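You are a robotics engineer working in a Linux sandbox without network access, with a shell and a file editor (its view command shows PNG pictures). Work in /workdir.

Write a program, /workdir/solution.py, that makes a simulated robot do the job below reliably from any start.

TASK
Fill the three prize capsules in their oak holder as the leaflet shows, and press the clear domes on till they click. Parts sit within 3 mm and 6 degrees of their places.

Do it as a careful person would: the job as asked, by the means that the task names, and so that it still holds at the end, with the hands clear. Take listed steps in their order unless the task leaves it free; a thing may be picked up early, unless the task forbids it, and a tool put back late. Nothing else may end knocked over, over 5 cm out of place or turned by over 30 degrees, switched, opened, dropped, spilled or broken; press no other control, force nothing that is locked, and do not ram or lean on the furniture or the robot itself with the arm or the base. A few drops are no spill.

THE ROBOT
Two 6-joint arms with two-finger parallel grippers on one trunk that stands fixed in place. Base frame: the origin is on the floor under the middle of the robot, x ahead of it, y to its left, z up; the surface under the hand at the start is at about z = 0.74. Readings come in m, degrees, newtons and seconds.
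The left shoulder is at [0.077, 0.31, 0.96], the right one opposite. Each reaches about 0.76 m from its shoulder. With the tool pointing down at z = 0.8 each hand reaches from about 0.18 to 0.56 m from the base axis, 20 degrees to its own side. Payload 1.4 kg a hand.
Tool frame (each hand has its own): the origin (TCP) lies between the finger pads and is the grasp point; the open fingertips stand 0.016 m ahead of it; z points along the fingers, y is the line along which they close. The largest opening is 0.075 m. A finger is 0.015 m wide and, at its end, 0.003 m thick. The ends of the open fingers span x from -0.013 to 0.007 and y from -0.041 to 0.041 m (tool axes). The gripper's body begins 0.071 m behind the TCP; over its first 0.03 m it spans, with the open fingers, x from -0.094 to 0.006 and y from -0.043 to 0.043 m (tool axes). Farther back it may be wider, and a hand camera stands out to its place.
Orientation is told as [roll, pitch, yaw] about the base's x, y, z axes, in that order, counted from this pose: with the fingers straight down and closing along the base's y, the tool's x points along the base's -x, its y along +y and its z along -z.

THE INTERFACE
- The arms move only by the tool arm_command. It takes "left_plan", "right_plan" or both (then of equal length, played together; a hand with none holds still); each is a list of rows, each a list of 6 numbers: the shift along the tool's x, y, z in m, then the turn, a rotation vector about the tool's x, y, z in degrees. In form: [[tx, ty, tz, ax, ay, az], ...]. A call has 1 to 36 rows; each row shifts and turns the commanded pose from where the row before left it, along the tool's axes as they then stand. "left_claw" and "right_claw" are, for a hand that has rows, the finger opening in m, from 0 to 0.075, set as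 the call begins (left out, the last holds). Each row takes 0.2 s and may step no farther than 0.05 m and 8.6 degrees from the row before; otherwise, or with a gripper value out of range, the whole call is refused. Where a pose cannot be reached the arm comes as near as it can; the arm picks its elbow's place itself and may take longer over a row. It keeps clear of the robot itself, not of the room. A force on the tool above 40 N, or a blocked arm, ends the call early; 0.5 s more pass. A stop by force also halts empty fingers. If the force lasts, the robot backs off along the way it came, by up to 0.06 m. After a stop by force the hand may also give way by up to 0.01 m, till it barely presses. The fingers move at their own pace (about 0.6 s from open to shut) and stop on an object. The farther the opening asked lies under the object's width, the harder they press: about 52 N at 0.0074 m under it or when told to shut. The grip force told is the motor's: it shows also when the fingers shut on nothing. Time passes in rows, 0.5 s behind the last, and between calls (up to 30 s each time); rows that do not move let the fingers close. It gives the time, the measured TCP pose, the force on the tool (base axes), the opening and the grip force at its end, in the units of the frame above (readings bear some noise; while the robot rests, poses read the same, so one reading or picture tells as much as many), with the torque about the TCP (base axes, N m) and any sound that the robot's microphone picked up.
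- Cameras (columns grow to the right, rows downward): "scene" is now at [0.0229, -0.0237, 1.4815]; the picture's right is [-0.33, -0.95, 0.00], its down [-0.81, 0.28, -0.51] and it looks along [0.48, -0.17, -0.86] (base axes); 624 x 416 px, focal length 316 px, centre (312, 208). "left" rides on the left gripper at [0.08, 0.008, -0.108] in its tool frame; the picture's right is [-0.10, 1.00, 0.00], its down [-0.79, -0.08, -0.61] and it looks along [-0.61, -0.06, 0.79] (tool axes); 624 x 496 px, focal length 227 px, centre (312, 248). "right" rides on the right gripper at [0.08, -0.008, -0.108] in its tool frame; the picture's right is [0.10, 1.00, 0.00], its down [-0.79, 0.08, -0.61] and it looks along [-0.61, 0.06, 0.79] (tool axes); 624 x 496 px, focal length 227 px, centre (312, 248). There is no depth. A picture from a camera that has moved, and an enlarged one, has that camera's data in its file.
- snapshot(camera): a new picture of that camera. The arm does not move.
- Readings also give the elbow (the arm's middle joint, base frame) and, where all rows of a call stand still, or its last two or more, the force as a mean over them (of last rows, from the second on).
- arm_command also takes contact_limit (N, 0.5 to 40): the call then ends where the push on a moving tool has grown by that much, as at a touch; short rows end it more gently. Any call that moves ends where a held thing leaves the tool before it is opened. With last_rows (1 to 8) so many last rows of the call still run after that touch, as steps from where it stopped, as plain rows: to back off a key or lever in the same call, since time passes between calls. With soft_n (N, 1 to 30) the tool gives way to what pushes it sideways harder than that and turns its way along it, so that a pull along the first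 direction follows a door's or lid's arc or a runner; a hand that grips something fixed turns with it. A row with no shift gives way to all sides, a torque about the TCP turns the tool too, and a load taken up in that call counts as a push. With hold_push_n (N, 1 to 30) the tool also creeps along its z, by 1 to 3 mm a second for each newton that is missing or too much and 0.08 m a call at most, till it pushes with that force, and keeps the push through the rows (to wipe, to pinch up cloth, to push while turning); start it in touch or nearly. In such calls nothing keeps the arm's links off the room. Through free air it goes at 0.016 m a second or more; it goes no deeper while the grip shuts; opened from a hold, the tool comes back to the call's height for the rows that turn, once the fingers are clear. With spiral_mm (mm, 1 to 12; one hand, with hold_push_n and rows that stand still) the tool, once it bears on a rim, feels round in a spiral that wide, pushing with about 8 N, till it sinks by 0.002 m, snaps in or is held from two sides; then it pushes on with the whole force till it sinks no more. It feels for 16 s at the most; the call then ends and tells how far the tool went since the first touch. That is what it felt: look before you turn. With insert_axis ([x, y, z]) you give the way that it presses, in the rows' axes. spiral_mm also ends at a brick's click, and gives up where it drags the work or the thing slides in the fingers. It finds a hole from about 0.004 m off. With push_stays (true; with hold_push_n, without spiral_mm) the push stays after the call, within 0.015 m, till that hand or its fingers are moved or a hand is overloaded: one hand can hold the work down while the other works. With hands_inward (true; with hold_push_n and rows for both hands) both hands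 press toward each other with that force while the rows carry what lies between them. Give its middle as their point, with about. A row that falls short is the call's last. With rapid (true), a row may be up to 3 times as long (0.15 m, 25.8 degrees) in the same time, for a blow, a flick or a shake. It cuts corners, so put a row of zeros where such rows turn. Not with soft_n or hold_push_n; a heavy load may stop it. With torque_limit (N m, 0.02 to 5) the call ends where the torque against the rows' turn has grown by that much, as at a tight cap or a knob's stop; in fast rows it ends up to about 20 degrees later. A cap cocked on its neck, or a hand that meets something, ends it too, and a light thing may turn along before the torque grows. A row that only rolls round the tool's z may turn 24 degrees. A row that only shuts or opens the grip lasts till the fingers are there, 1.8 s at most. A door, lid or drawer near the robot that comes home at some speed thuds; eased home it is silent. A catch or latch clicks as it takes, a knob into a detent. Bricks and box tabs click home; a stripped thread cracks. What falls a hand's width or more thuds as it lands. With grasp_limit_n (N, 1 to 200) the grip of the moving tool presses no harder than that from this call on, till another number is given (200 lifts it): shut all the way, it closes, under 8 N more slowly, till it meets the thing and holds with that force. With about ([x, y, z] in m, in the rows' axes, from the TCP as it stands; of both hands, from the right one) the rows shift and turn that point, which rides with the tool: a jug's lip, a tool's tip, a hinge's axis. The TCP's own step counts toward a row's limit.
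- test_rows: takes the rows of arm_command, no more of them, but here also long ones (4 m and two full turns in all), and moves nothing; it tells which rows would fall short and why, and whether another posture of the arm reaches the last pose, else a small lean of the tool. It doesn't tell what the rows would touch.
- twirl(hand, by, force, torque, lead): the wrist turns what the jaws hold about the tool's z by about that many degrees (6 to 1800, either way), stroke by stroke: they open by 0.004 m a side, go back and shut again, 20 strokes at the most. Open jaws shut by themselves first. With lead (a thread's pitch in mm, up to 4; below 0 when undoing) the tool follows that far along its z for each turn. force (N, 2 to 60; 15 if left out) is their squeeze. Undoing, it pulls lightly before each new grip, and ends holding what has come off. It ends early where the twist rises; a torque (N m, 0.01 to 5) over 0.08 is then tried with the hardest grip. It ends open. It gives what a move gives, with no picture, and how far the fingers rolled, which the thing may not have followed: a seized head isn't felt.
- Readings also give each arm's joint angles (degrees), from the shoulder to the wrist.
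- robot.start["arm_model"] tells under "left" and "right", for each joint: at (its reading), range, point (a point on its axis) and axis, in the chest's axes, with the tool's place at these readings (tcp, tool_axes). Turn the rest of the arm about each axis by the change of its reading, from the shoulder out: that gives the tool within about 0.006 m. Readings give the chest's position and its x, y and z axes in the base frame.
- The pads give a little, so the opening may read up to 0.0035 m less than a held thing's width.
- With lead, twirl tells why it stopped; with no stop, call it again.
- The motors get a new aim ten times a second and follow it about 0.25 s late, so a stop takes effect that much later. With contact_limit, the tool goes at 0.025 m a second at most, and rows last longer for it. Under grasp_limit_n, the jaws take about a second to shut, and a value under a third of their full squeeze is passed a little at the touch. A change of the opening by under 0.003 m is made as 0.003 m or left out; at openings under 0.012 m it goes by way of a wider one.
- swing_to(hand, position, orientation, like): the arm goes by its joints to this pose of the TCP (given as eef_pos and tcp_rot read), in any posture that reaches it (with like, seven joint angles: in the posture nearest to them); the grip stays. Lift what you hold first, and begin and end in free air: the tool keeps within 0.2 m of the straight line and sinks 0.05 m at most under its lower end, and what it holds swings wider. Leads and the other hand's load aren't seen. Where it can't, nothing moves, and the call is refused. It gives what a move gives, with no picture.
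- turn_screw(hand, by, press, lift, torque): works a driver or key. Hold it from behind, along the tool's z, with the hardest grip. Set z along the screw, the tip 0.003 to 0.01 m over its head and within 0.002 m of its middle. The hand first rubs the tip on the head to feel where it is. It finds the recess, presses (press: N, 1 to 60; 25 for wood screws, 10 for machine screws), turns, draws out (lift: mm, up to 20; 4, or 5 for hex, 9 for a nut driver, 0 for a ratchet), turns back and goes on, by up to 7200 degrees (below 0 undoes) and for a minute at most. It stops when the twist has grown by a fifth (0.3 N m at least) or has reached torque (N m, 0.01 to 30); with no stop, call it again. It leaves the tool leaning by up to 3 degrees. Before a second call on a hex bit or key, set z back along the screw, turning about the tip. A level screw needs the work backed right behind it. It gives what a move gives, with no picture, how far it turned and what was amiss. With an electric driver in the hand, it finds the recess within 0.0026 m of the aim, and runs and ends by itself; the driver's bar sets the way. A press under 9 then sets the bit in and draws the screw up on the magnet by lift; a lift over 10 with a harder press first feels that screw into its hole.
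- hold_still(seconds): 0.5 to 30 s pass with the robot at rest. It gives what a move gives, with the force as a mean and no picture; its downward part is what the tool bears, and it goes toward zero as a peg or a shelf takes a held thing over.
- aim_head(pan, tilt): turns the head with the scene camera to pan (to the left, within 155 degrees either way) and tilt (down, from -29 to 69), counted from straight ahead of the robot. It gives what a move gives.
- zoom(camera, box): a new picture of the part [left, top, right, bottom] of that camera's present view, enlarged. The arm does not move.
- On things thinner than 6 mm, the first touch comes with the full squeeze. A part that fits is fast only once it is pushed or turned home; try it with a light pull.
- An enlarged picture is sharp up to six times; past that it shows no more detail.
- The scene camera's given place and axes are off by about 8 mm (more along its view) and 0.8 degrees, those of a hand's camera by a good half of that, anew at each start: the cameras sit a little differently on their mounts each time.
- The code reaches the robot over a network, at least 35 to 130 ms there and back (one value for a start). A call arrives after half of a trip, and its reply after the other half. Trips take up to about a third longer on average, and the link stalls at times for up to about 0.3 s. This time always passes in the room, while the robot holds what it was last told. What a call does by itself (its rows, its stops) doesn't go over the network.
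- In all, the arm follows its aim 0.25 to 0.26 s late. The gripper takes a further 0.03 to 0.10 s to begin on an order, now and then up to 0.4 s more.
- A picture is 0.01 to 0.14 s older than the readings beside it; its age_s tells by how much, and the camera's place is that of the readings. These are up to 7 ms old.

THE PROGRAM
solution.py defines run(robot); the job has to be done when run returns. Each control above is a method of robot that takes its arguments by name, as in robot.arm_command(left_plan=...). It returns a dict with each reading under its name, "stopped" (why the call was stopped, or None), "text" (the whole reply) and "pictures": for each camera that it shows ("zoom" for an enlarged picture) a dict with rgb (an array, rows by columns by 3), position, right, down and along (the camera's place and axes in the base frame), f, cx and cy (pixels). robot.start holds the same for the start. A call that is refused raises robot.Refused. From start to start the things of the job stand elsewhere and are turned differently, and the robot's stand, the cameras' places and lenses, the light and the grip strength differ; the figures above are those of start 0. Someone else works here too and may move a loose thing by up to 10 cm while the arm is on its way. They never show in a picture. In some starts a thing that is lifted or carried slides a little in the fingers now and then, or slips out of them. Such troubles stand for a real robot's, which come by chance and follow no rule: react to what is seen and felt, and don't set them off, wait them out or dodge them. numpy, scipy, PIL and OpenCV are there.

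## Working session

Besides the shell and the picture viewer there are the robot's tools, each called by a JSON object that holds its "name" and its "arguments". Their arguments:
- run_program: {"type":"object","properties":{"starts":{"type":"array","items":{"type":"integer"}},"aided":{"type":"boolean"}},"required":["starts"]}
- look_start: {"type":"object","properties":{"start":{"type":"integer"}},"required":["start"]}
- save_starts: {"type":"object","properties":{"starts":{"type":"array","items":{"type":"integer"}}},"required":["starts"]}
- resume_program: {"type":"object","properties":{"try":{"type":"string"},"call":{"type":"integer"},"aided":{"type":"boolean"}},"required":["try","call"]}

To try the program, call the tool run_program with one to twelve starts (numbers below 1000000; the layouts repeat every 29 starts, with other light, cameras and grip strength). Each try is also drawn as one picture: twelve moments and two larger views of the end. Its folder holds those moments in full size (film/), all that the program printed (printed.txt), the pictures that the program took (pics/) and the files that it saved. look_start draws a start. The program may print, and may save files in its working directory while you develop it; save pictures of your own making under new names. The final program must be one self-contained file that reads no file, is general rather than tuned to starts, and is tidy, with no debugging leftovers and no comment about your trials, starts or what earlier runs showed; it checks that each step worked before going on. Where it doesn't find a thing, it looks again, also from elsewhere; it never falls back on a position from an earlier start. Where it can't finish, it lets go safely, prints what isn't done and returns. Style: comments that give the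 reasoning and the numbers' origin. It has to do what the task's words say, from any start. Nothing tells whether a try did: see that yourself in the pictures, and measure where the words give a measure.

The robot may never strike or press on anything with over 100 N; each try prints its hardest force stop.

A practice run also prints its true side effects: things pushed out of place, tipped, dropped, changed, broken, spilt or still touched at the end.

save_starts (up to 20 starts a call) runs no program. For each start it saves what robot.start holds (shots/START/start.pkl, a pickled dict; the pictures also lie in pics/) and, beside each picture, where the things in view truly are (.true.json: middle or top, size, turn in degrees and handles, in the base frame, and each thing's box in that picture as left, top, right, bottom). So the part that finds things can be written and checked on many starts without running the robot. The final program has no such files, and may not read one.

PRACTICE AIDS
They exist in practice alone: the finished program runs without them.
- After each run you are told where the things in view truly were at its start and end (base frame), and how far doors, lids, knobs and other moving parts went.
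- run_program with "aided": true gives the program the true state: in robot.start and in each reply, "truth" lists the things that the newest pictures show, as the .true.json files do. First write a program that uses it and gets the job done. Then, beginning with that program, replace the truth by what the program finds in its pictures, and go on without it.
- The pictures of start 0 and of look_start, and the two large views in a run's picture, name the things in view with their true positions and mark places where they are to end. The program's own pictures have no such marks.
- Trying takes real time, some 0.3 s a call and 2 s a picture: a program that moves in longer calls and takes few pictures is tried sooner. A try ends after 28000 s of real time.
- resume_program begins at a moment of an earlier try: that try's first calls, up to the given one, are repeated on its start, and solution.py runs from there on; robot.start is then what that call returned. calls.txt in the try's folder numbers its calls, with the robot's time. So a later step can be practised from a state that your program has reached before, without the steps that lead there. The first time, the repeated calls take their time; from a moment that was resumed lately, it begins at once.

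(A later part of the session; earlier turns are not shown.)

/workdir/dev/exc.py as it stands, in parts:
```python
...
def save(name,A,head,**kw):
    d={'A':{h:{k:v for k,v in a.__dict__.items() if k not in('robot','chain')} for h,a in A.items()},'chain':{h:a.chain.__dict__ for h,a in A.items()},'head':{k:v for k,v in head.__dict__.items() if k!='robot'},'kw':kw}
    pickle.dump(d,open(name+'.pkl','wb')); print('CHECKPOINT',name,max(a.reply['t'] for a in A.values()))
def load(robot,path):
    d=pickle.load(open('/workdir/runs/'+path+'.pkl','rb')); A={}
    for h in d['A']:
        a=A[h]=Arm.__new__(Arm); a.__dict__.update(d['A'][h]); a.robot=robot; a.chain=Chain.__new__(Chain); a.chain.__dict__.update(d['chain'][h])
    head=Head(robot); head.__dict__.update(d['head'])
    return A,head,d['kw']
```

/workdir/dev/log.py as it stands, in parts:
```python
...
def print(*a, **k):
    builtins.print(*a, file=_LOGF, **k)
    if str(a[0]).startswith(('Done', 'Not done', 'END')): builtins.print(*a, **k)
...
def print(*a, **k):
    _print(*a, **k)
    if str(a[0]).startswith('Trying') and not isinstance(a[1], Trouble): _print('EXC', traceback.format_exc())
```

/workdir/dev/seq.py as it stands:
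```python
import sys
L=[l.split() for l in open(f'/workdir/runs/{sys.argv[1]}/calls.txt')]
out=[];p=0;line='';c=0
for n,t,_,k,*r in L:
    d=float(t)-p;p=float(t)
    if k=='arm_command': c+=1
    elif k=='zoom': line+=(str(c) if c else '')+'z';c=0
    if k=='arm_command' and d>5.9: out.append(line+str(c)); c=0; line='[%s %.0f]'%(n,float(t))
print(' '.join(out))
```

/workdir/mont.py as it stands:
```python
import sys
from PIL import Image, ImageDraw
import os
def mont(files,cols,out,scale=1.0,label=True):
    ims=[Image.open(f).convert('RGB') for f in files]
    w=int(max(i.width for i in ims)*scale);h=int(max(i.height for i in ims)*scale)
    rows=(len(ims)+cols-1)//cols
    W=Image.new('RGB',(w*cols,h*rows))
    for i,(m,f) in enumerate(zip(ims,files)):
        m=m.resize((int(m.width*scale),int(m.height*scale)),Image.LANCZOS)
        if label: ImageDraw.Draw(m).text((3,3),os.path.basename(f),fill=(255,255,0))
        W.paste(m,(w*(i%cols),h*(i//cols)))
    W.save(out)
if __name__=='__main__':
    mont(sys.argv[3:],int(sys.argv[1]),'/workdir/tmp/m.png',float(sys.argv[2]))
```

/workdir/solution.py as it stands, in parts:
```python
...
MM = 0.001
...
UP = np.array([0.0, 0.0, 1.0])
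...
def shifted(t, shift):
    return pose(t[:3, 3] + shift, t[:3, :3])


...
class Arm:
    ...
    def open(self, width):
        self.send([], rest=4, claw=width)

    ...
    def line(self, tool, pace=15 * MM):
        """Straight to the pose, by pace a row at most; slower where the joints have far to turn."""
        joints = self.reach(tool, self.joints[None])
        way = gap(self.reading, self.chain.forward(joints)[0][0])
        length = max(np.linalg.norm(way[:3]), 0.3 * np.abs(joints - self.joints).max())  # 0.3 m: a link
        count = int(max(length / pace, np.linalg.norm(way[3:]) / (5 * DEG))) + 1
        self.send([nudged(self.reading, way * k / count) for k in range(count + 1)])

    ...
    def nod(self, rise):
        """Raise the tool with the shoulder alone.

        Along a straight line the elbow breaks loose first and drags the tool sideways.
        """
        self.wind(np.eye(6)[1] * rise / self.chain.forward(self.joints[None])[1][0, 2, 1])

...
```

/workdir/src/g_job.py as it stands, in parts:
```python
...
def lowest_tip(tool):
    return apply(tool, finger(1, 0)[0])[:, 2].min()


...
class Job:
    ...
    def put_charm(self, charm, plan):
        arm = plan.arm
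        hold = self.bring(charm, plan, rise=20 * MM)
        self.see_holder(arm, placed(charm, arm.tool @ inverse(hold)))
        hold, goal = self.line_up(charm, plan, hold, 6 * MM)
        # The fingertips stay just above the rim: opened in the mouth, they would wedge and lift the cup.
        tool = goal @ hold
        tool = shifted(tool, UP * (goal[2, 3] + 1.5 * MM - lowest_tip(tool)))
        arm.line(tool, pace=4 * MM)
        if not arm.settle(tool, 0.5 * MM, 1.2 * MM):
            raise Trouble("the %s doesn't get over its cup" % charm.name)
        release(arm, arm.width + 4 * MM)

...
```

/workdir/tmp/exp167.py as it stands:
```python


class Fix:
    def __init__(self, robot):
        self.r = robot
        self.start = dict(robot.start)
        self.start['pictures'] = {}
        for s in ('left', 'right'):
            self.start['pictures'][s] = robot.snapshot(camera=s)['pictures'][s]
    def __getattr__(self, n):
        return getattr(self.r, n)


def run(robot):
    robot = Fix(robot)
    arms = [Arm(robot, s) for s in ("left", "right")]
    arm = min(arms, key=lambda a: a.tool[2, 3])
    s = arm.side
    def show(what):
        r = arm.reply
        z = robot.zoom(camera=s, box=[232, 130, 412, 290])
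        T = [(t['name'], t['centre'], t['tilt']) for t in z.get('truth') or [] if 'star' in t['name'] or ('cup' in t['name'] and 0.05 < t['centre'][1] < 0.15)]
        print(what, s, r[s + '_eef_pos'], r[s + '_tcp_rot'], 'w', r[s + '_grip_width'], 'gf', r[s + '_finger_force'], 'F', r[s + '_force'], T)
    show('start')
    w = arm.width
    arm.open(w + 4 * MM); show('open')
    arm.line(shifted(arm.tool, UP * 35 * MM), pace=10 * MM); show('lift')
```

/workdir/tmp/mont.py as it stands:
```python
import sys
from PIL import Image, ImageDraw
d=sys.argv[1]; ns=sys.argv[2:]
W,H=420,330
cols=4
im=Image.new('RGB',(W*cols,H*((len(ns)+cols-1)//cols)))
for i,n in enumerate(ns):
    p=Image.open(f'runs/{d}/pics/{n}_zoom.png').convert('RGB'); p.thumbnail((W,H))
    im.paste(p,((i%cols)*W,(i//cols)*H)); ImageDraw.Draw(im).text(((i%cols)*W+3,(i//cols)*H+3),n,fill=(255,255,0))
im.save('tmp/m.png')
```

View /workdir/tmp/m.png

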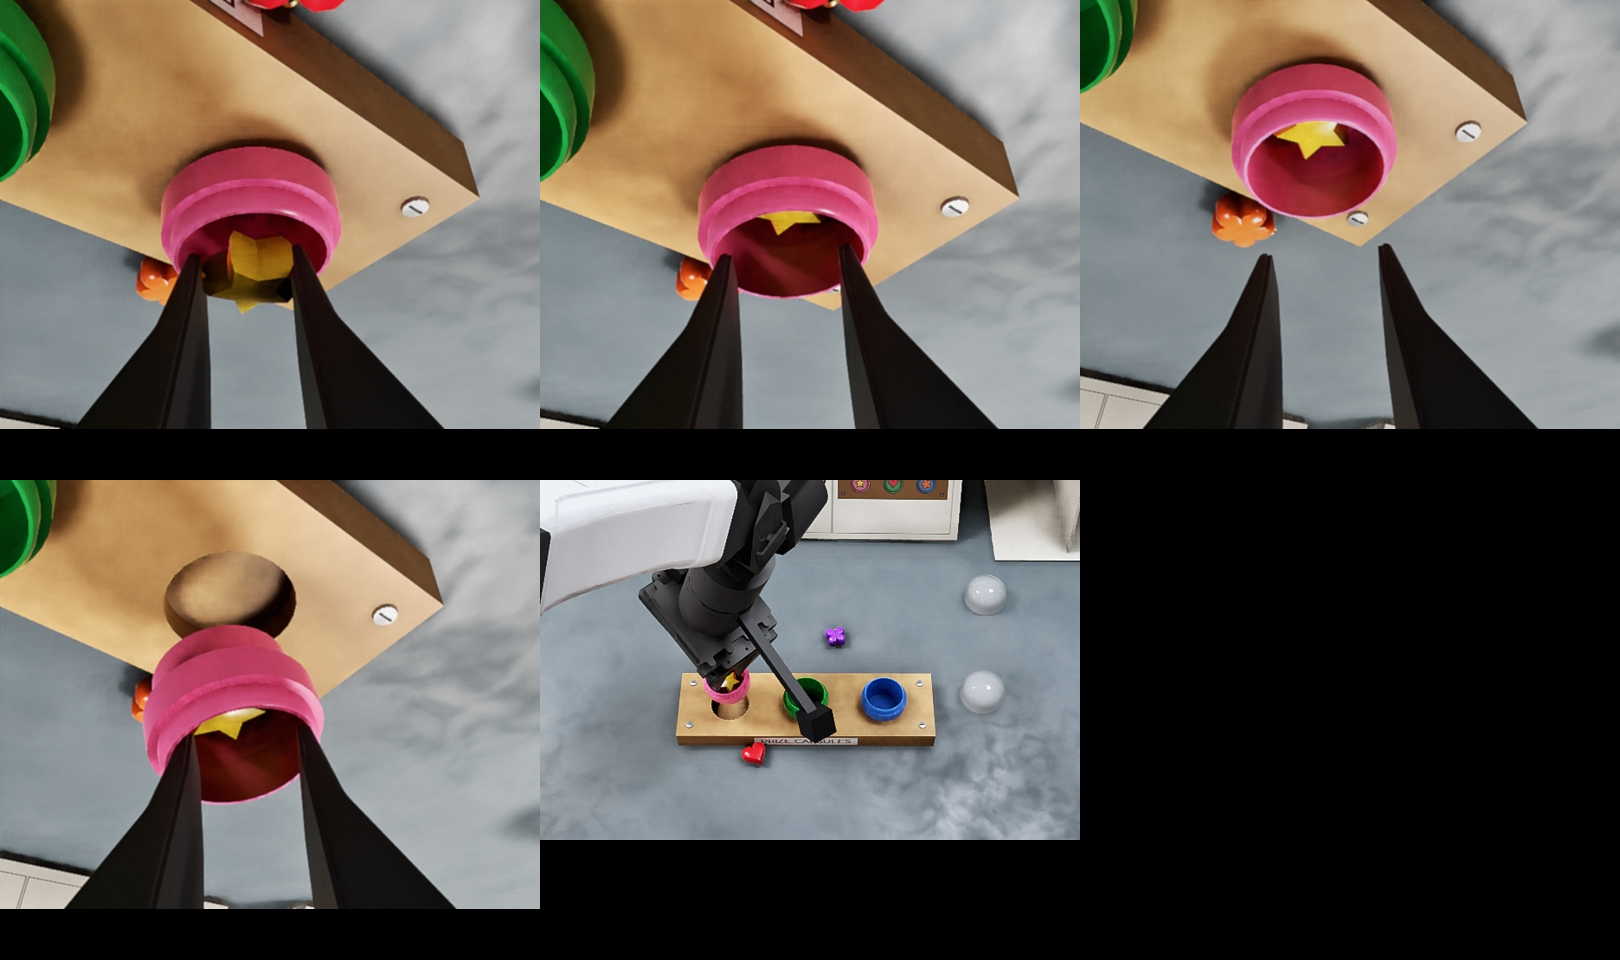

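```bash
cd /workdir; python3 - <<'E'
s=open('tmp/exp167.py').read()
s=s[:s.index("    w = arm.width")]+"""    arm.open(20.8 * MM); show('narrow')
    arm.line(shifted(arm.tool, UP * 35 * MM), pace=10 * MM); show('lift')
"""
open('tmp/exp167c.py','w').write(s)
E
cat src/[a-z]_*.py tmp/exp167c.py > solution.py; cat runs/080_start164/printed.txt; grep -n -i "stop" runs/080_start164/calls.txt; python3 dev/seq.py 080_start164 | cut -c1-700; ls runs | grep start135
```

```text
Trying again: the right arm was stopped: stopped in row 4 (right hand): the force on the tool passed its limit at 40 N (the readings are from after the stop); the commanded pose is now the measured one
Done: three capsules filled and clicked shut.
2zzz1 [9 26]zz1z1z1z1z1 [26 56]zz1 [29 68]zz1z1z1z1z1 [46 97]zzzz1 [51 113]z15 [68 150]zzzzzzzz1 [77 172]z9zzz10 [103 222]zzzz1 [108 234]1z8zzz8 [132 283]1zzzz1 [138 297]z12zzz10z8 [178 373]1zzz1 [183 386]1z8zzz9 [208 434]zzzzzz1 [215 447]1z12zz2z8 [245 501]zzzz1 [250 512]zz1z13zz2 [274 557]zzzzzz1 [281 570]z10 [293 597]1zz2z14 [315 635]1zzzz1 [321 646]zz1 [325 656]z15 [342 686]zz1 [346 696]z14 [362 725]zz1 [366 735]z14 [382 766]zz1 [386 774]z18 [406 816]zz1 [410 826]z18 [430 861]zz1 [434 870]z14 [450 901]zz2 [455 913]zzzzzz1 [462 925]1z9zz2z6 [487 976]1zzzz1 [493 988]zz1z16zz1z16zz1z15zz1 [562 1109]z18zz1z17zz1z16zz1z16zz2 [654 1277]zzzzzz1 [661 1289]1z8zz2z8 [687 1339]zzzz1 [692 1349]z21 [
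070_start135
```

{"name": "resume_program", "arguments": {"try": "080_start167", "call": 186, "aided": true}}

```text
start 167: the program ran to its end; ended at 379 s after 7 calls; force stops 0; side effects: capsule cup pink is still touched; picture: runs/084_start167/film.png
truly, at the start (base frame, m): capsule cup middle [0.616, -0.007, 0.754], turned 144.0 degrees; puffy star charm middle [0.378, -0.113, 0.746], turned 82.0 degrees; capsule cup middle [0.585, 0.315, 0.754], turned 63.0 degrees; puffy heart charm middle [0.41, 0.068, 0.746], turned -58.0 degrees; capsule cup middle [0.448, 0.223, 0.754], turned 9.0 degrees; puffy flower charm middle [0.521, 0.111, 0.746], turned 1.0 degrees; capsule dome middle [0.547, -0.324, 0.754], turned -46.0 degrees; capsule dome middle [0.482, -0.158, 0.754], turned -6.0 degrees; capsule dome middle [0.606, -0.173, 0.754], turned -25.0 degrees; gumball bead middle [0.425, 0.495, 0.764], turned -90.0 degrees; gumball bead middle [0.425, 0.445, 0.764], turned -90.0 degrees; gumball bead middle [0.425, 0.545, 0.764], turned -90.0 degrees; bead rest middle [0.425, 0.495, 0.747], turned -90.0 degrees; dispenser tube middle [0.505, 0.395, 0.781], turned -90.0 degrees; dispenser lid middle [0.505, 0.47, 0.746], turned -90.0 degrees; catch cup middle [0.505, 0.545, 0.749], turned -90.0 degrees
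truly, at the end (base frame, m): capsule cup middle [0.463, 0.093, 0.799], turned 172.0 degrees; puffy star charm middle [0.465, 0.091, 0.795], turned -106.0 degrees; capsule cup middle [0.46, 0.02, 0.765], turned 27.0 degrees; puffy heart charm middle [0.41, 0.068, 0.746], turned -58.0 degrees; capsule cup middle [0.46, -0.056, 0.765], turned -21.0 degrees; puffy flower charm middle [0.521, 0.111, 0.746], turned 1.0 degrees; capsule dome middle [0.547, -0.324, 0.754], turned -46.0 degrees; capsule dome middle [0.482, -0.158, 0.754], turned -6.0 degrees; capsule dome middle [0.606, -0.173, 0.754], turned -25.0 degrees; puffy butterfly charm middle [0.551, -0.01, 0.746], turned -78.0 degrees; dispenser tube middle [0.505, 0.395, 0.781], turned -90.0 degrees; capsule leaflet middle [0.786, 0.06, 0.873], turned -91.0 degrees; gumball bead middle [0.425, 0.445, 0.764], turned -90.0 degrees; dispenser lid middle [0.505, 0.47, 0.746], turned -90.0 degrees; gumball bead middle [0.425, 0.495, 0.764], turned -90.0 degrees; bead rest middle [0.425, 0.495, 0.747], turned -90.0 degrees
start left [0.4531, 0.0981, 0.7937] [3.2, -21.1, 43.0] w 0.0244 gf 0.1 F [-0.5, -0.7, -0.4] [('capsule cup', [0.459, 0.096, 0.769], 9), ('puffy star charm', [0.461, 0.094, 0.765], 9)]
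narrow left [0.4509, 0.0986, 0.7924] [3.5, -20.7, 42.6] w 0.0208 gf 0.0 F [-0.8, -0.6, 0.7] [('capsule cup', [0.459, 0.096, 0.769], 14), ('puffy star charm', [0.461, 0.094, 0.765], 14)]
lift left [0.4546, 0.0961, 0.8223] [2.6, -21.0, 42.9] w 0.0208 gf 0.0 F [-0.8, 0.3, 0.4] [('capsule cup', [0.463, 0.093, 0.799], 15), ('puffy star charm', [0.465, 0.091, 0.795], 15)]
```

```bash
cd /workdir; python3 - <<'E'
from PIL import Image
import glob
fs=sorted(glob.glob('runs/084_start167/pics/*zoom.png'))+sorted(glob.glob('runs/082_start167/pics/*zoom.png'))[:2]
im=Image.new('RGB',(600*3,520*2))
for i,f in enumerate(fs):
    p=Image.open(f).convert('RGB'); w,h=p.size; p=p.crop((int(w*.2),int(h*.2),int(w*.75),int(h*.8))).resize((600,520)); im.paste(p,((i%3)*600,(i//3)*520))
im.save('tmp/m.png')
E
ls runs/084_start167 runs/084_start167/film; tail -12 runs/084_start167/calls.txt
```

```text
runs/084_start167:
calls.txt
film
film.png
pics
printed.txt
solution.py

runs/084_start167/film:
00_372s.png
01_372s.png
02_372s.png
03_372s.png
04_372s.png
05_372s.png
06_379s.png
07_379s.png
08_379s.png
09_379s.png
10_379s.png
11_379s.png
182 369.2 s hold_still
183 369.2 s zoom
184 371.8 s arm_command
185 373.1 s arm_command
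186 374.5 s arm_command
187 374.6 s snapshot
188 374.7 s snapshot
189 374.8 s zoom
190 376.4 s arm_command
191 376.5 s zoom
192 378.5 s arm_command
193 378.6 s zoom
```

View /workdir/tmp/m.png

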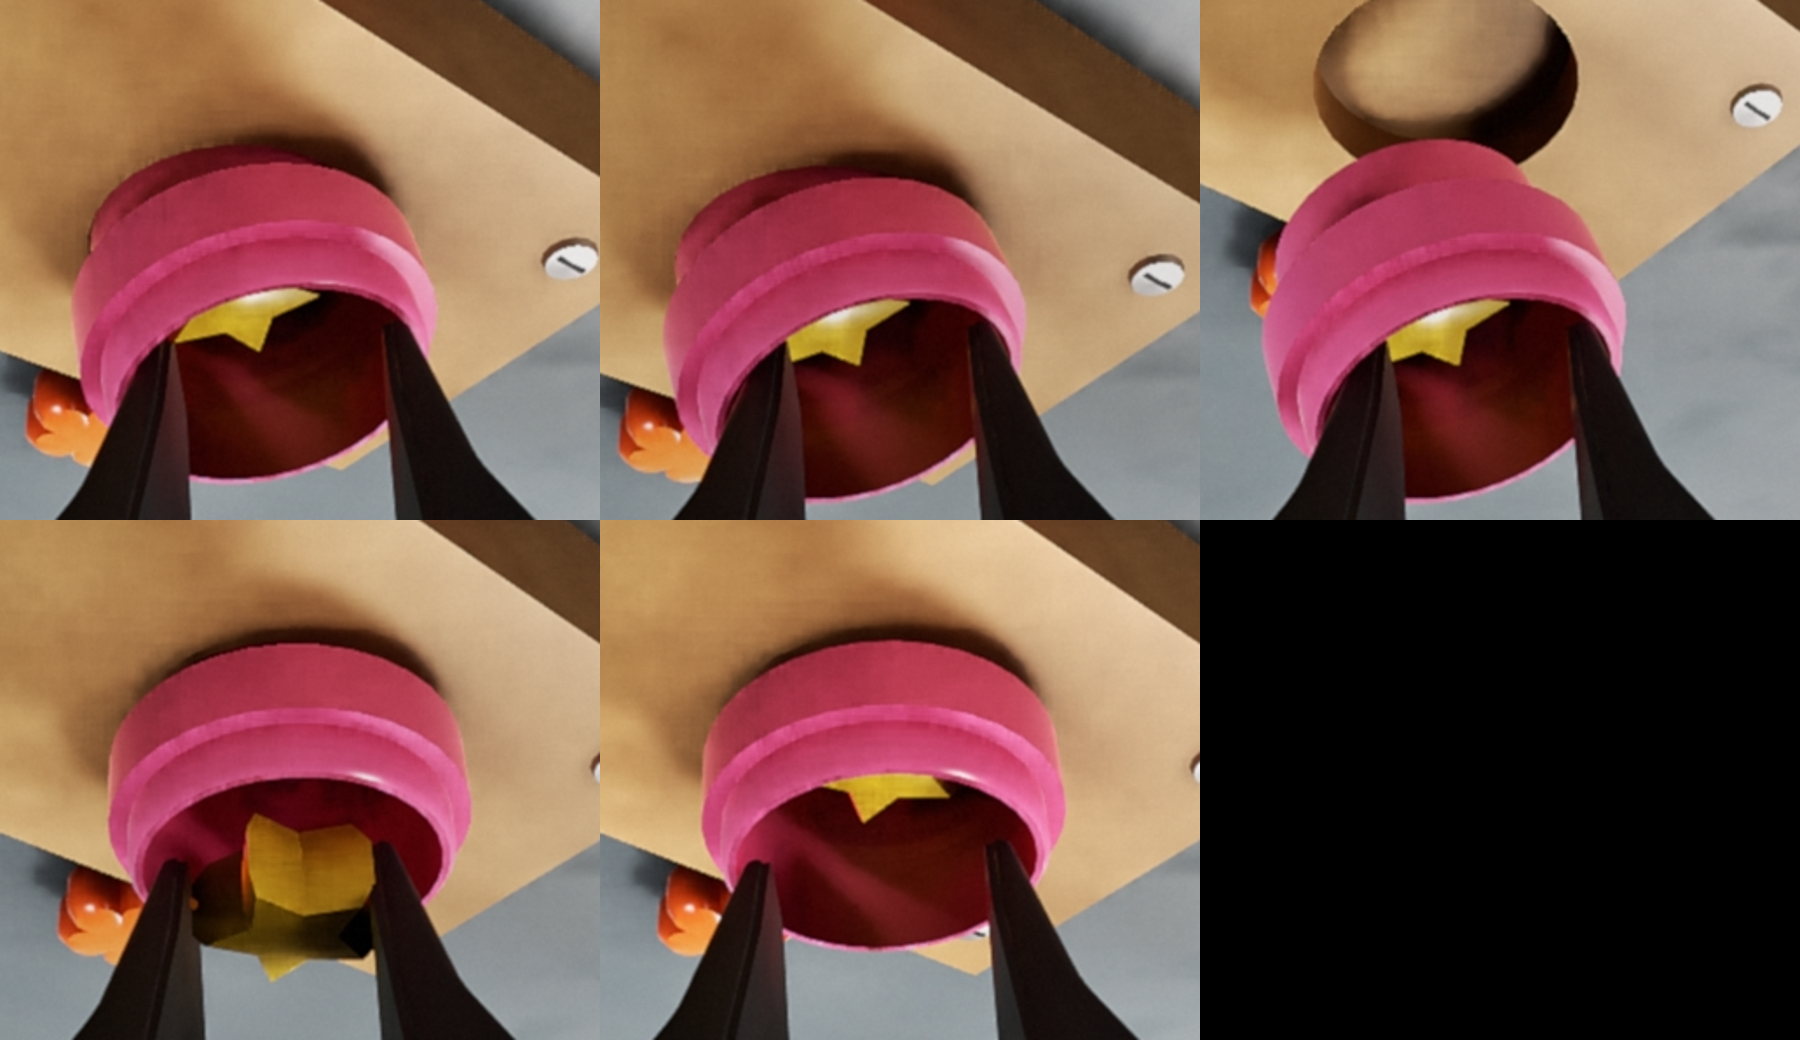

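```bash
cd /workdir; python3 - <<'E'
s=open('tmp/exp167.py').read()
s=s[:s.index("    w = arm.width")]+"""    arm.open(12 * MM); show('12')
    arm.line(shifted(arm.tool, UP * 6 * MM), pace=4 * MM); show('lift6')
    arm.open(0); show('0')
    arm.line(shifted(arm.tool, UP * 30 * MM), pace=10 * MM); show('lift')
"""
open('tmp/exp167c.py','w').write(s)
E
cat src/[a-z]_*.py tmp/exp167c.py > solution.py
```

```text
(no output)
```

{"name": "resume_program", "arguments": {"try": "080_start167", "call": 186, "aided": true}}

```text
start 167: the program ran to its end; ended at 383 s after 11 calls; force stops 0; side effects: none; picture: runs/085_start167/film.png
truly, at the start (base frame, m): capsule cup middle [0.616, -0.007, 0.754], turned 144.0 degrees; puffy star charm middle [0.378, -0.113, 0.746], turned 82.0 degrees; capsule cup middle [0.585, 0.315, 0.754], turned 63.0 degrees; puffy heart charm middle [0.41, 0.068, 0.746], turned -58.0 degrees; capsule cup middle [0.448, 0.223, 0.754], turned 9.0 degrees; puffy flower charm middle [0.521, 0.111, 0.746], turned 1.0 degrees; capsule dome middle [0.547, -0.324, 0.754], turned -46.0 degrees; capsule dome middle [0.482, -0.158, 0.754], turned -6.0 degrees; capsule dome middle [0.606, -0.173, 0.754], turned -25.0 degrees; gumball bead middle [0.425, 0.495, 0.764], turned -90.0 degrees; gumball bead middle [0.425, 0.445, 0.764], turned -90.0 degrees; gumball bead middle [0.425, 0.545, 0.764], turned -90.0 degrees; bead rest middle [0.425, 0.495, 0.747], turned -90.0 degrees; dispenser tube middle [0.505, 0.395, 0.781], turned -90.0 degrees; dispenser lid middle [0.505, 0.47, 0.746], turned -90.0 degrees; catch cup middle [0.505, 0.545, 0.749], turned -90.0 degrees
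truly, at the end (base frame, m): capsule cup middle [0.464, 0.093, 0.773], turned 178.0 degrees; puffy star charm middle [0.465, 0.092, 0.767], turned -109.0 degrees; capsule cup middle [0.46, 0.02, 0.765], turned 27.0 degrees; puffy heart charm middle [0.41, 0.068, 0.746], turned -58.0 degrees; capsule cup middle [0.46, -0.056, 0.765], turned -21.0 degrees; puffy flower charm middle [0.521, 0.111, 0.746], turned 1.0 degrees; capsule dome middle [0.547, -0.324, 0.754], turned -46.0 degrees; capsule dome middle [0.482, -0.158, 0.754], turned -6.0 degrees; capsule dome middle [0.606, -0.173, 0.754], turned -25.0 degrees; puffy butterfly charm middle [0.551, -0.01, 0.746], turned -78.0 degrees; dispenser tube middle [0.505, 0.395, 0.781], turned -90.0 degrees; capsule leaflet middle [0.786, 0.06, 0.873], turned -91.0 degrees; gumball bead middle [0.425, 0.445, 0.764], turned -90.0 degrees; dispenser lid middle [0.505, 0.47, 0.746], turned -90.0 degrees; gumball bead middle [0.425, 0.495, 0.764], turned -90.0 degrees; bead rest middle [0.425, 0.495, 0.747], turned -90.0 degrees
start left [0.4531, 0.0981, 0.7937] [3.2, -21.1, 43.0] w 0.0244 gf 0.1 F [-0.5, -0.7, -0.4] [('capsule cup', [0.459, 0.096, 0.769], 9), ('puffy star charm', [0.461, 0.094, 0.765], 9)]
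12 left [0.4573, 0.0957, 0.7924] [2.2, -21.3, 43.1] w 0.0116 gf 0.0 F [0.4, -0.7, 0.2] [('capsule cup', [0.467, 0.091, 0.774], 35), ('puffy star charm', [0.467, 0.09, 0.769], 35)]
lift6 left [0.4557, 0.0967, 0.7928] [2.7, -21.2, 43.0] w 0.0116 gf 0.1 F [0.2, 0.3, 0.0] [('capsule cup', [0.465, 0.092, 0.773], 37), ('puffy star charm', [0.466, 0.091, 0.768], 37)]
0 left [0.4553, 0.0971, 0.7936] [2.8, -21.1, 43.1] w 0.0 gf 0.1 F [-0.8, -1.1, -0.8] [('capsule cup', [0.464, 0.093, 0.773], 40), ('puffy star charm', [0.465, 0.092, 0.767], 40)]
lift left [0.4567, 0.0965, 0.8236] [2.8, -21.1, 43.1] w 0.0 gf 0.0 F [0.1, -0.2, 0.1] [('capsule cup', [0.464, 0.093, 0.773], 40), ('puffy star charm', [0.465, 0.092, 0.767], 40)]
```

```bash
cd /workdir; python3 - <<'E'
s=open('tmp/exp167.py').read()
s=s[:s.index("    w = arm.width")]+"""    for w in (25, 28, 31, 34, 37):
        arm.open(w * MM); show(str(w))
    for k in range(3):
        arm.nod(-2 * MM); show('down')
"""
s=s.replace("t['tilt'])", "t['tilt'], t['yaw'])")
open('tmp/exp167c.py','w').write(s)
E
cat src/[a-z]_*.py tmp/exp167c.py > solution.py
```

```text
(no output)
```

{"name": "resume_program", "arguments": {"try": "080_start167", "call": 185, "aided": true}}

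```text
start 167: the program ran to its end; ended at 387 s after 19 calls; force stops 0; side effects: capsule cup pink is still touched; picture: runs/086_start167/film.png
truly, at the start (base frame, m): capsule cup middle [0.616, -0.007, 0.754], turned 144.0 degrees; puffy star charm middle [0.378, -0.113, 0.746], turned 82.0 degrees; capsule cup middle [0.585, 0.315, 0.754], turned 63.0 degrees; puffy heart charm middle [0.41, 0.068, 0.746], turned -58.0 degrees; capsule cup middle [0.448, 0.223, 0.754], turned 9.0 degrees; puffy flower charm middle [0.521, 0.111, 0.746], turned 1.0 degrees; capsule dome middle [0.547, -0.324, 0.754], turned -46.0 degrees; capsule dome middle [0.482, -0.158, 0.754], turned -6.0 degrees; capsule dome middle [0.606, -0.173, 0.754], turned -25.0 degrees; gumball bead middle [0.425, 0.495, 0.764], turned -90.0 degrees; gumball bead middle [0.425, 0.445, 0.764], turned -90.0 degrees; gumball bead middle [0.425, 0.545, 0.764], turned -90.0 degrees; bead rest middle [0.425, 0.495, 0.747], turned -90.0 degrees; dispenser tube middle [0.505, 0.395, 0.781], turned -90.0 degrees; dispenser lid middle [0.505, 0.47, 0.746], turned -90.0 degrees; catch cup middle [0.505, 0.545, 0.749], turned -90.0 degrees
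truly, at the end (base frame, m): capsule cup middle [0.459, 0.096, 0.766], turned 155.0 degrees; puffy star charm middle [0.459, 0.093, 0.761], turned -139.0 degrees; capsule cup middle [0.46, 0.02, 0.765], turned 27.0 degrees; puffy heart charm middle [0.41, 0.068, 0.746], turned -58.0 degrees; capsule cup middle [0.46, -0.056, 0.765], turned -21.0 degrees; puffy flower charm middle [0.521, 0.111, 0.746], turned 1.0 degrees; capsule dome middle [0.547, -0.324, 0.754], turned -46.0 degrees; capsule dome middle [0.482, -0.158, 0.754], turned -6.0 degrees; capsule dome middle [0.606, -0.173, 0.754], turned -25.0 degrees; puffy butterfly charm middle [0.551, -0.01, 0.746], turned -78.0 degrees; dispenser tube middle [0.505, 0.395, 0.781], turned -90.0 degrees; capsule leaflet middle [0.786, 0.06, 0.873], turned -91.0 degrees; gumball bead middle [0.425, 0.445, 0.764], turned -90.0 degrees; dispenser lid middle [0.505, 0.47, 0.746], turned -90.0 degrees; gumball bead middle [0.425, 0.495, 0.764], turned -90.0 degrees; bead rest middle [0.425, 0.495, 0.747], turned -90.0 degrees
start left [0.4583, 0.0958, 0.7939] [1.9, -21.7, 43.6] w 0.0208 gf 14.8 F [0.0, -0.6, -0.5] [('capsule cup', [0.46, 0.095, 0.765], 0, 160.0), ('puffy star charm', [0.46, 0.093, 0.784], 0, -137.0)]
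25 left [0.4583, 0.0959, 0.7939] [1.9, -21.7, 43.6] w 0.0248 gf 0.0 F [-0.3, 0.7, 0.2] [('capsule cup', [0.46, 0.094, 0.765], 0, 155.0), ('puffy star charm', [0.46, 0.093, 0.76], 0, -137.0)]
28 left [0.4583, 0.0959, 0.7939] [1.9, -21.7, 43.6] w 0.0278 gf 0.0 F [0.0, 0.5, -0.5] [('capsule cup', [0.46, 0.094, 0.765], 0, 153.0), ('puffy star charm', [0.46, 0.092, 0.76], 0, -139.0)]
31 left [0.4584, 0.096, 0.7939] [2.0, -21.7, 43.6] w 0.0292 gf 0.0 F [-0.2, 0.6, 0.7] [('capsule cup', [0.459, 0.094, 0.765], 1, 152.0), ('puffy star charm', [0.459, 0.091, 0.76], 1, -143.0)]
34 left [0.4593, 0.0963, 0.7945] [1.8, -22.0, 43.7] w 0.034 gf 0.1 F [0.6, -0.2, 2.5] [('capsule cup', [0.459, 0.095, 0.765], 1, 154.0), ('puffy star charm', [0.459, 0.092, 0.76], 1, -140.0)]
37 left [0.4592, 0.0961, 0.7945] [1.8, -22.0, 43.7] w 0.0372 gf 0.1 F [-0.5, 0.4, 1.0] [('capsule cup', [0.459, 0.095, 0.766], 4, 155.0), ('puffy star charm', [0.459, 0.093, 0.761], 4, -140.0)]
down left [0.459, 0.0961, 0.7944] [2.0, -21.8, 43.6] w 0.0372 gf 0.1 F [-0.7, 0.5, 0.1] [('capsule cup', [0.459, 0.095, 0.766], 5, 155.0), ('puffy star charm', [0.459, 0.093, 0.761], 5, -139.0)]
down left [0.4591, 0.0961, 0.7943] [1.9, -21.9, 43.6] w 0.0372 gf 0.7 F [0.3, -0.2, 2.0] [('capsule cup', [0.459, 0.095, 0.766], 4, 155.0), ('puffy star charm', [0.459, 0.093, 0.761], 4, -139.0)]
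down left [0.4588, 0.0961, 0.7941] [2.0, -21.9, 43.5] w 0.0372 gf 0.2 F [-0.5, 0.2, 2.4] [('capsule cup', [0.459, 0.096, 0.766], 5, 155.0), ('puffy star charm', [0.459, 0.093, 0.761], 5, -139.0)]
```

```bash
cd /workdir; grep -n -B22 -A10 "force on the tool" runs/070_start135/log.txt | cut -c1-210 | head -70; sed -n '138,180p' runs/080_start164/calls.txt | tr '\n' ';'; ls runs/080_start164/film
```

```text
138 297.4 s arm_command;139 298.6 s hold_still;140 298.7 s zoom;141 301.2 s arm_command;142 302.6 s arm_command;143 304.1 s arm_command;144 305.5 s arm_command;145 307.3 s arm_command;146 309.1 s arm_command;147 310.6 s arm_command;148 312.0 s arm_command;149 315.2 s arm_command;150 317.3 s arm_command;151 319.3 s arm_command;152 321.6 s arm_command;153 322.7 s hold_still;154 322.8 s zoom;155 325.4 s zoom;156 327.1 s hold_still;157 327.2 s zoom;158 332.3 s arm_command;159 333.9 s arm_command;160 335.5 s arm_command;161 336.9 s arm_command;162 338.5 s arm_command;163 340.1 s arm_command;164 341.5 s arm_command;165 343.1 s hold_still;166 345.8 s arm_command;167 349.4 s arm_command;168 351.0 s arm_command;169 352.1 s hold_still;170 352.3 s zoom;171 355.0 s arm_command;172 356.4 s arm_command;173 358.0 s arm_command;174 359.4 s arm_command;175 361.1 s arm_command;176 363.1 s arm_command;177 365.1 s arm_command;178 373.0 s arm_command;179 373.8 s arm_command;180 373.9 s zoom;00_0s.png
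01_48s.png
02_97s.png
03_173s.png
04_283s.png
05_394s.png
06_603s.png
07_783s.png
08_966s.png
09_1193s.png
10_1398s.png
11_1664s.pnggrep: runs/070_start135/log.txt: No such file or directory
```

View /workdir/runs/080_start164/film.png

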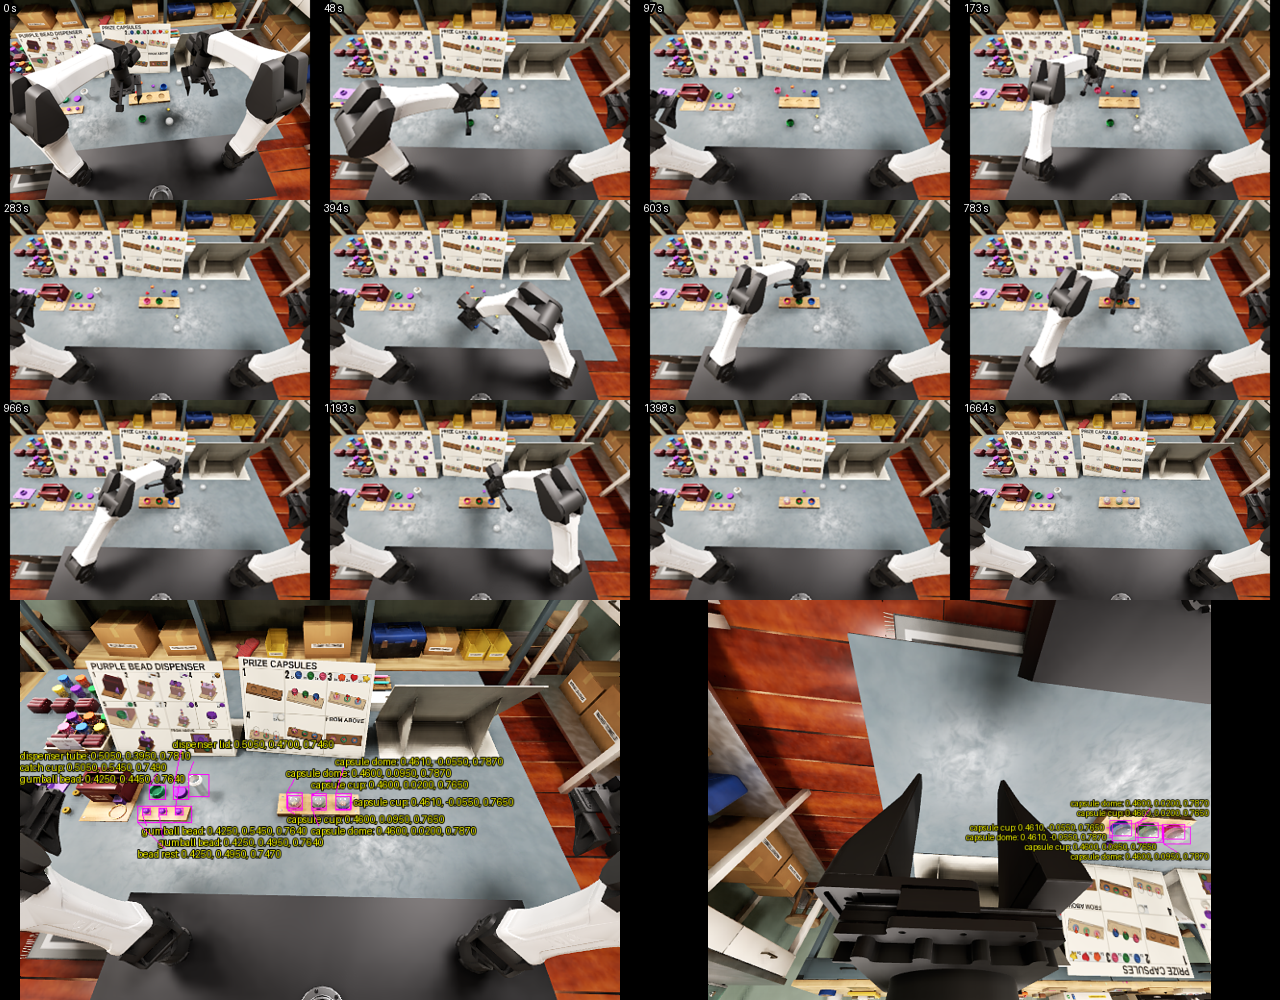

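```bash
cd /workdir; python3 - <<'E'
import re
p='src/g_job.py'; s=open(p).read()
old="""        # The fingertips stay just above the rim: opened in the mouth, they would wedge and lift the cup.
        tool = goal @ hold
        tool = shifted(tool, UP * (goal[2, 3] + 1.5 * MM - lowest_tip(tool)))
"""
new="""        # Fingertips that brush the rim as they open can snag the cup and lift it. So they stay above
        # it by what the settling (1.2 mm) and the camera (1.5 mm) may miss, and a little more.
        tool = goal @ hold
        tool = shifted(tool, UP * (goal[2, 3] + 3.5 * MM - lowest_tip(tool)))
"""
assert old in s
open(p,'w').write(s.replace(old,new))
E
dev/build.sh; diff solution.py tmp/final_v9.py; cp solution.py tmp/final_v10.py; cp -r src tmp/src_v10
ls runs/080_start164/pics | grep png | sed -n '40,60p' | tr '\n' ' '; python3 - <<'E'
import json,glob
for f in sorted(glob.glob('/workdir/runs/080_start164/pics/1[5-9]*_zoom.json')):
    d=json.load(open(f)); print(f[-13:], {k:d[k] for k in d if k in('t','camera','position','time')})
E
```

```text
1958,1959c1958
<         # Fingertips that brush the rim as they open can snag the cup and lift it. So they stay above
<         # it by what the settling (1.2 mm) and the camera (1.5 mm) may miss, and a little more.
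---
>         # The fingertips stay just above the rim: opened in the mouth, they would wedge and lift the cup.
1961c1960
<         tool = shifted(tool, UP * (goal[2, 3] + 3.5 * MM - lowest_tip(tool)))
---
>         tool = shifted(tool, UP * (goal[2, 3] + 1.5 * MM - lowest_tip(tool)))
130_zoom.png 131_zoom.png 132_zoom.png 137_zoom.png 148_zoom.png 149_zoom.png 151_zoom.png 163_zoom.png 164_zoom.png 165_zoom.png 166_zoom.png 170_zoom.png 185_zoom.png 186_zoom.png 188_zoom.png 203_zoom.png 214_zoom.png 215_zoom.png 216_zoom.png 220_zoom.png 231_zoom.png 151_zoom.json {'position': [0.3681, -0.0485, 0.8994]}
163_zoom.json {'position': [0.0285, 0.0001, 1.4831]}
164_zoom.json {'position': [0.0285, 0.0001, 1.4831]}
165_zoom.json {'position': [0.0285, 0.0001, 1.4831]}
166_zoom.json {'position': [0.0285, 0.0001, 1.4831]}
170_zoom.json {'position': [0.4149, -0.1052, 0.8824]}
185_zoom.json {'position': [0.3629, -0.1133, 0.895]}
186_zoom.json {'position': [0.3628, -0.1133, 0.895]}
188_zoom.json {'position': [0.3628, -0.1133, 0.895]}
```

```bash
cd /workdir; python3 tmp/mont.py 080_start164 163 166 170 185 186 188 203 214; ls runs/070_start135; cat runs/070_start135/printed.txt | cut -c1-250 | head; python3 dev/seq.py 070_start135 | cut -c1-400
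```

```text
calls.txt
film
film.png
pics
printed.txt
solution.py
Trying again: the right arm was stopped: stopped in row 4 (right hand): the force on the tool passed its limit at 40 N (the readings are from after the stop); the commanded pose is now the measured one
Done: three capsules filled and clicked shut.
2zzz1 [9 21]zz1z1z1z1z1 [26 50]1zz1 [30 61]zz1z1z1z1z1 [47 90]zzzz1 [52 102]z17 [71 141]zzzzzzzz1 [80 156]1z9zzz11 [108 204]zzzz1 [113 215]1z8zzz16 [145 270]1zzzz1 [151 282]z11zzz11z8 [191 352]zzz1 [195 362]1z8zzz13z9 [235 429]zzzzzz1 [242 440]1z11zz3z6 [270 488]zzzz1 [275 498]zz1z14zz1z17zz1z17zz1z13zz2 [365 639]zzzzzz1 [372 650]z10 [384 675]1zz3z8 [401 704]zzzz1 [406 713]zz1 [410 722]z18 [430 75
```

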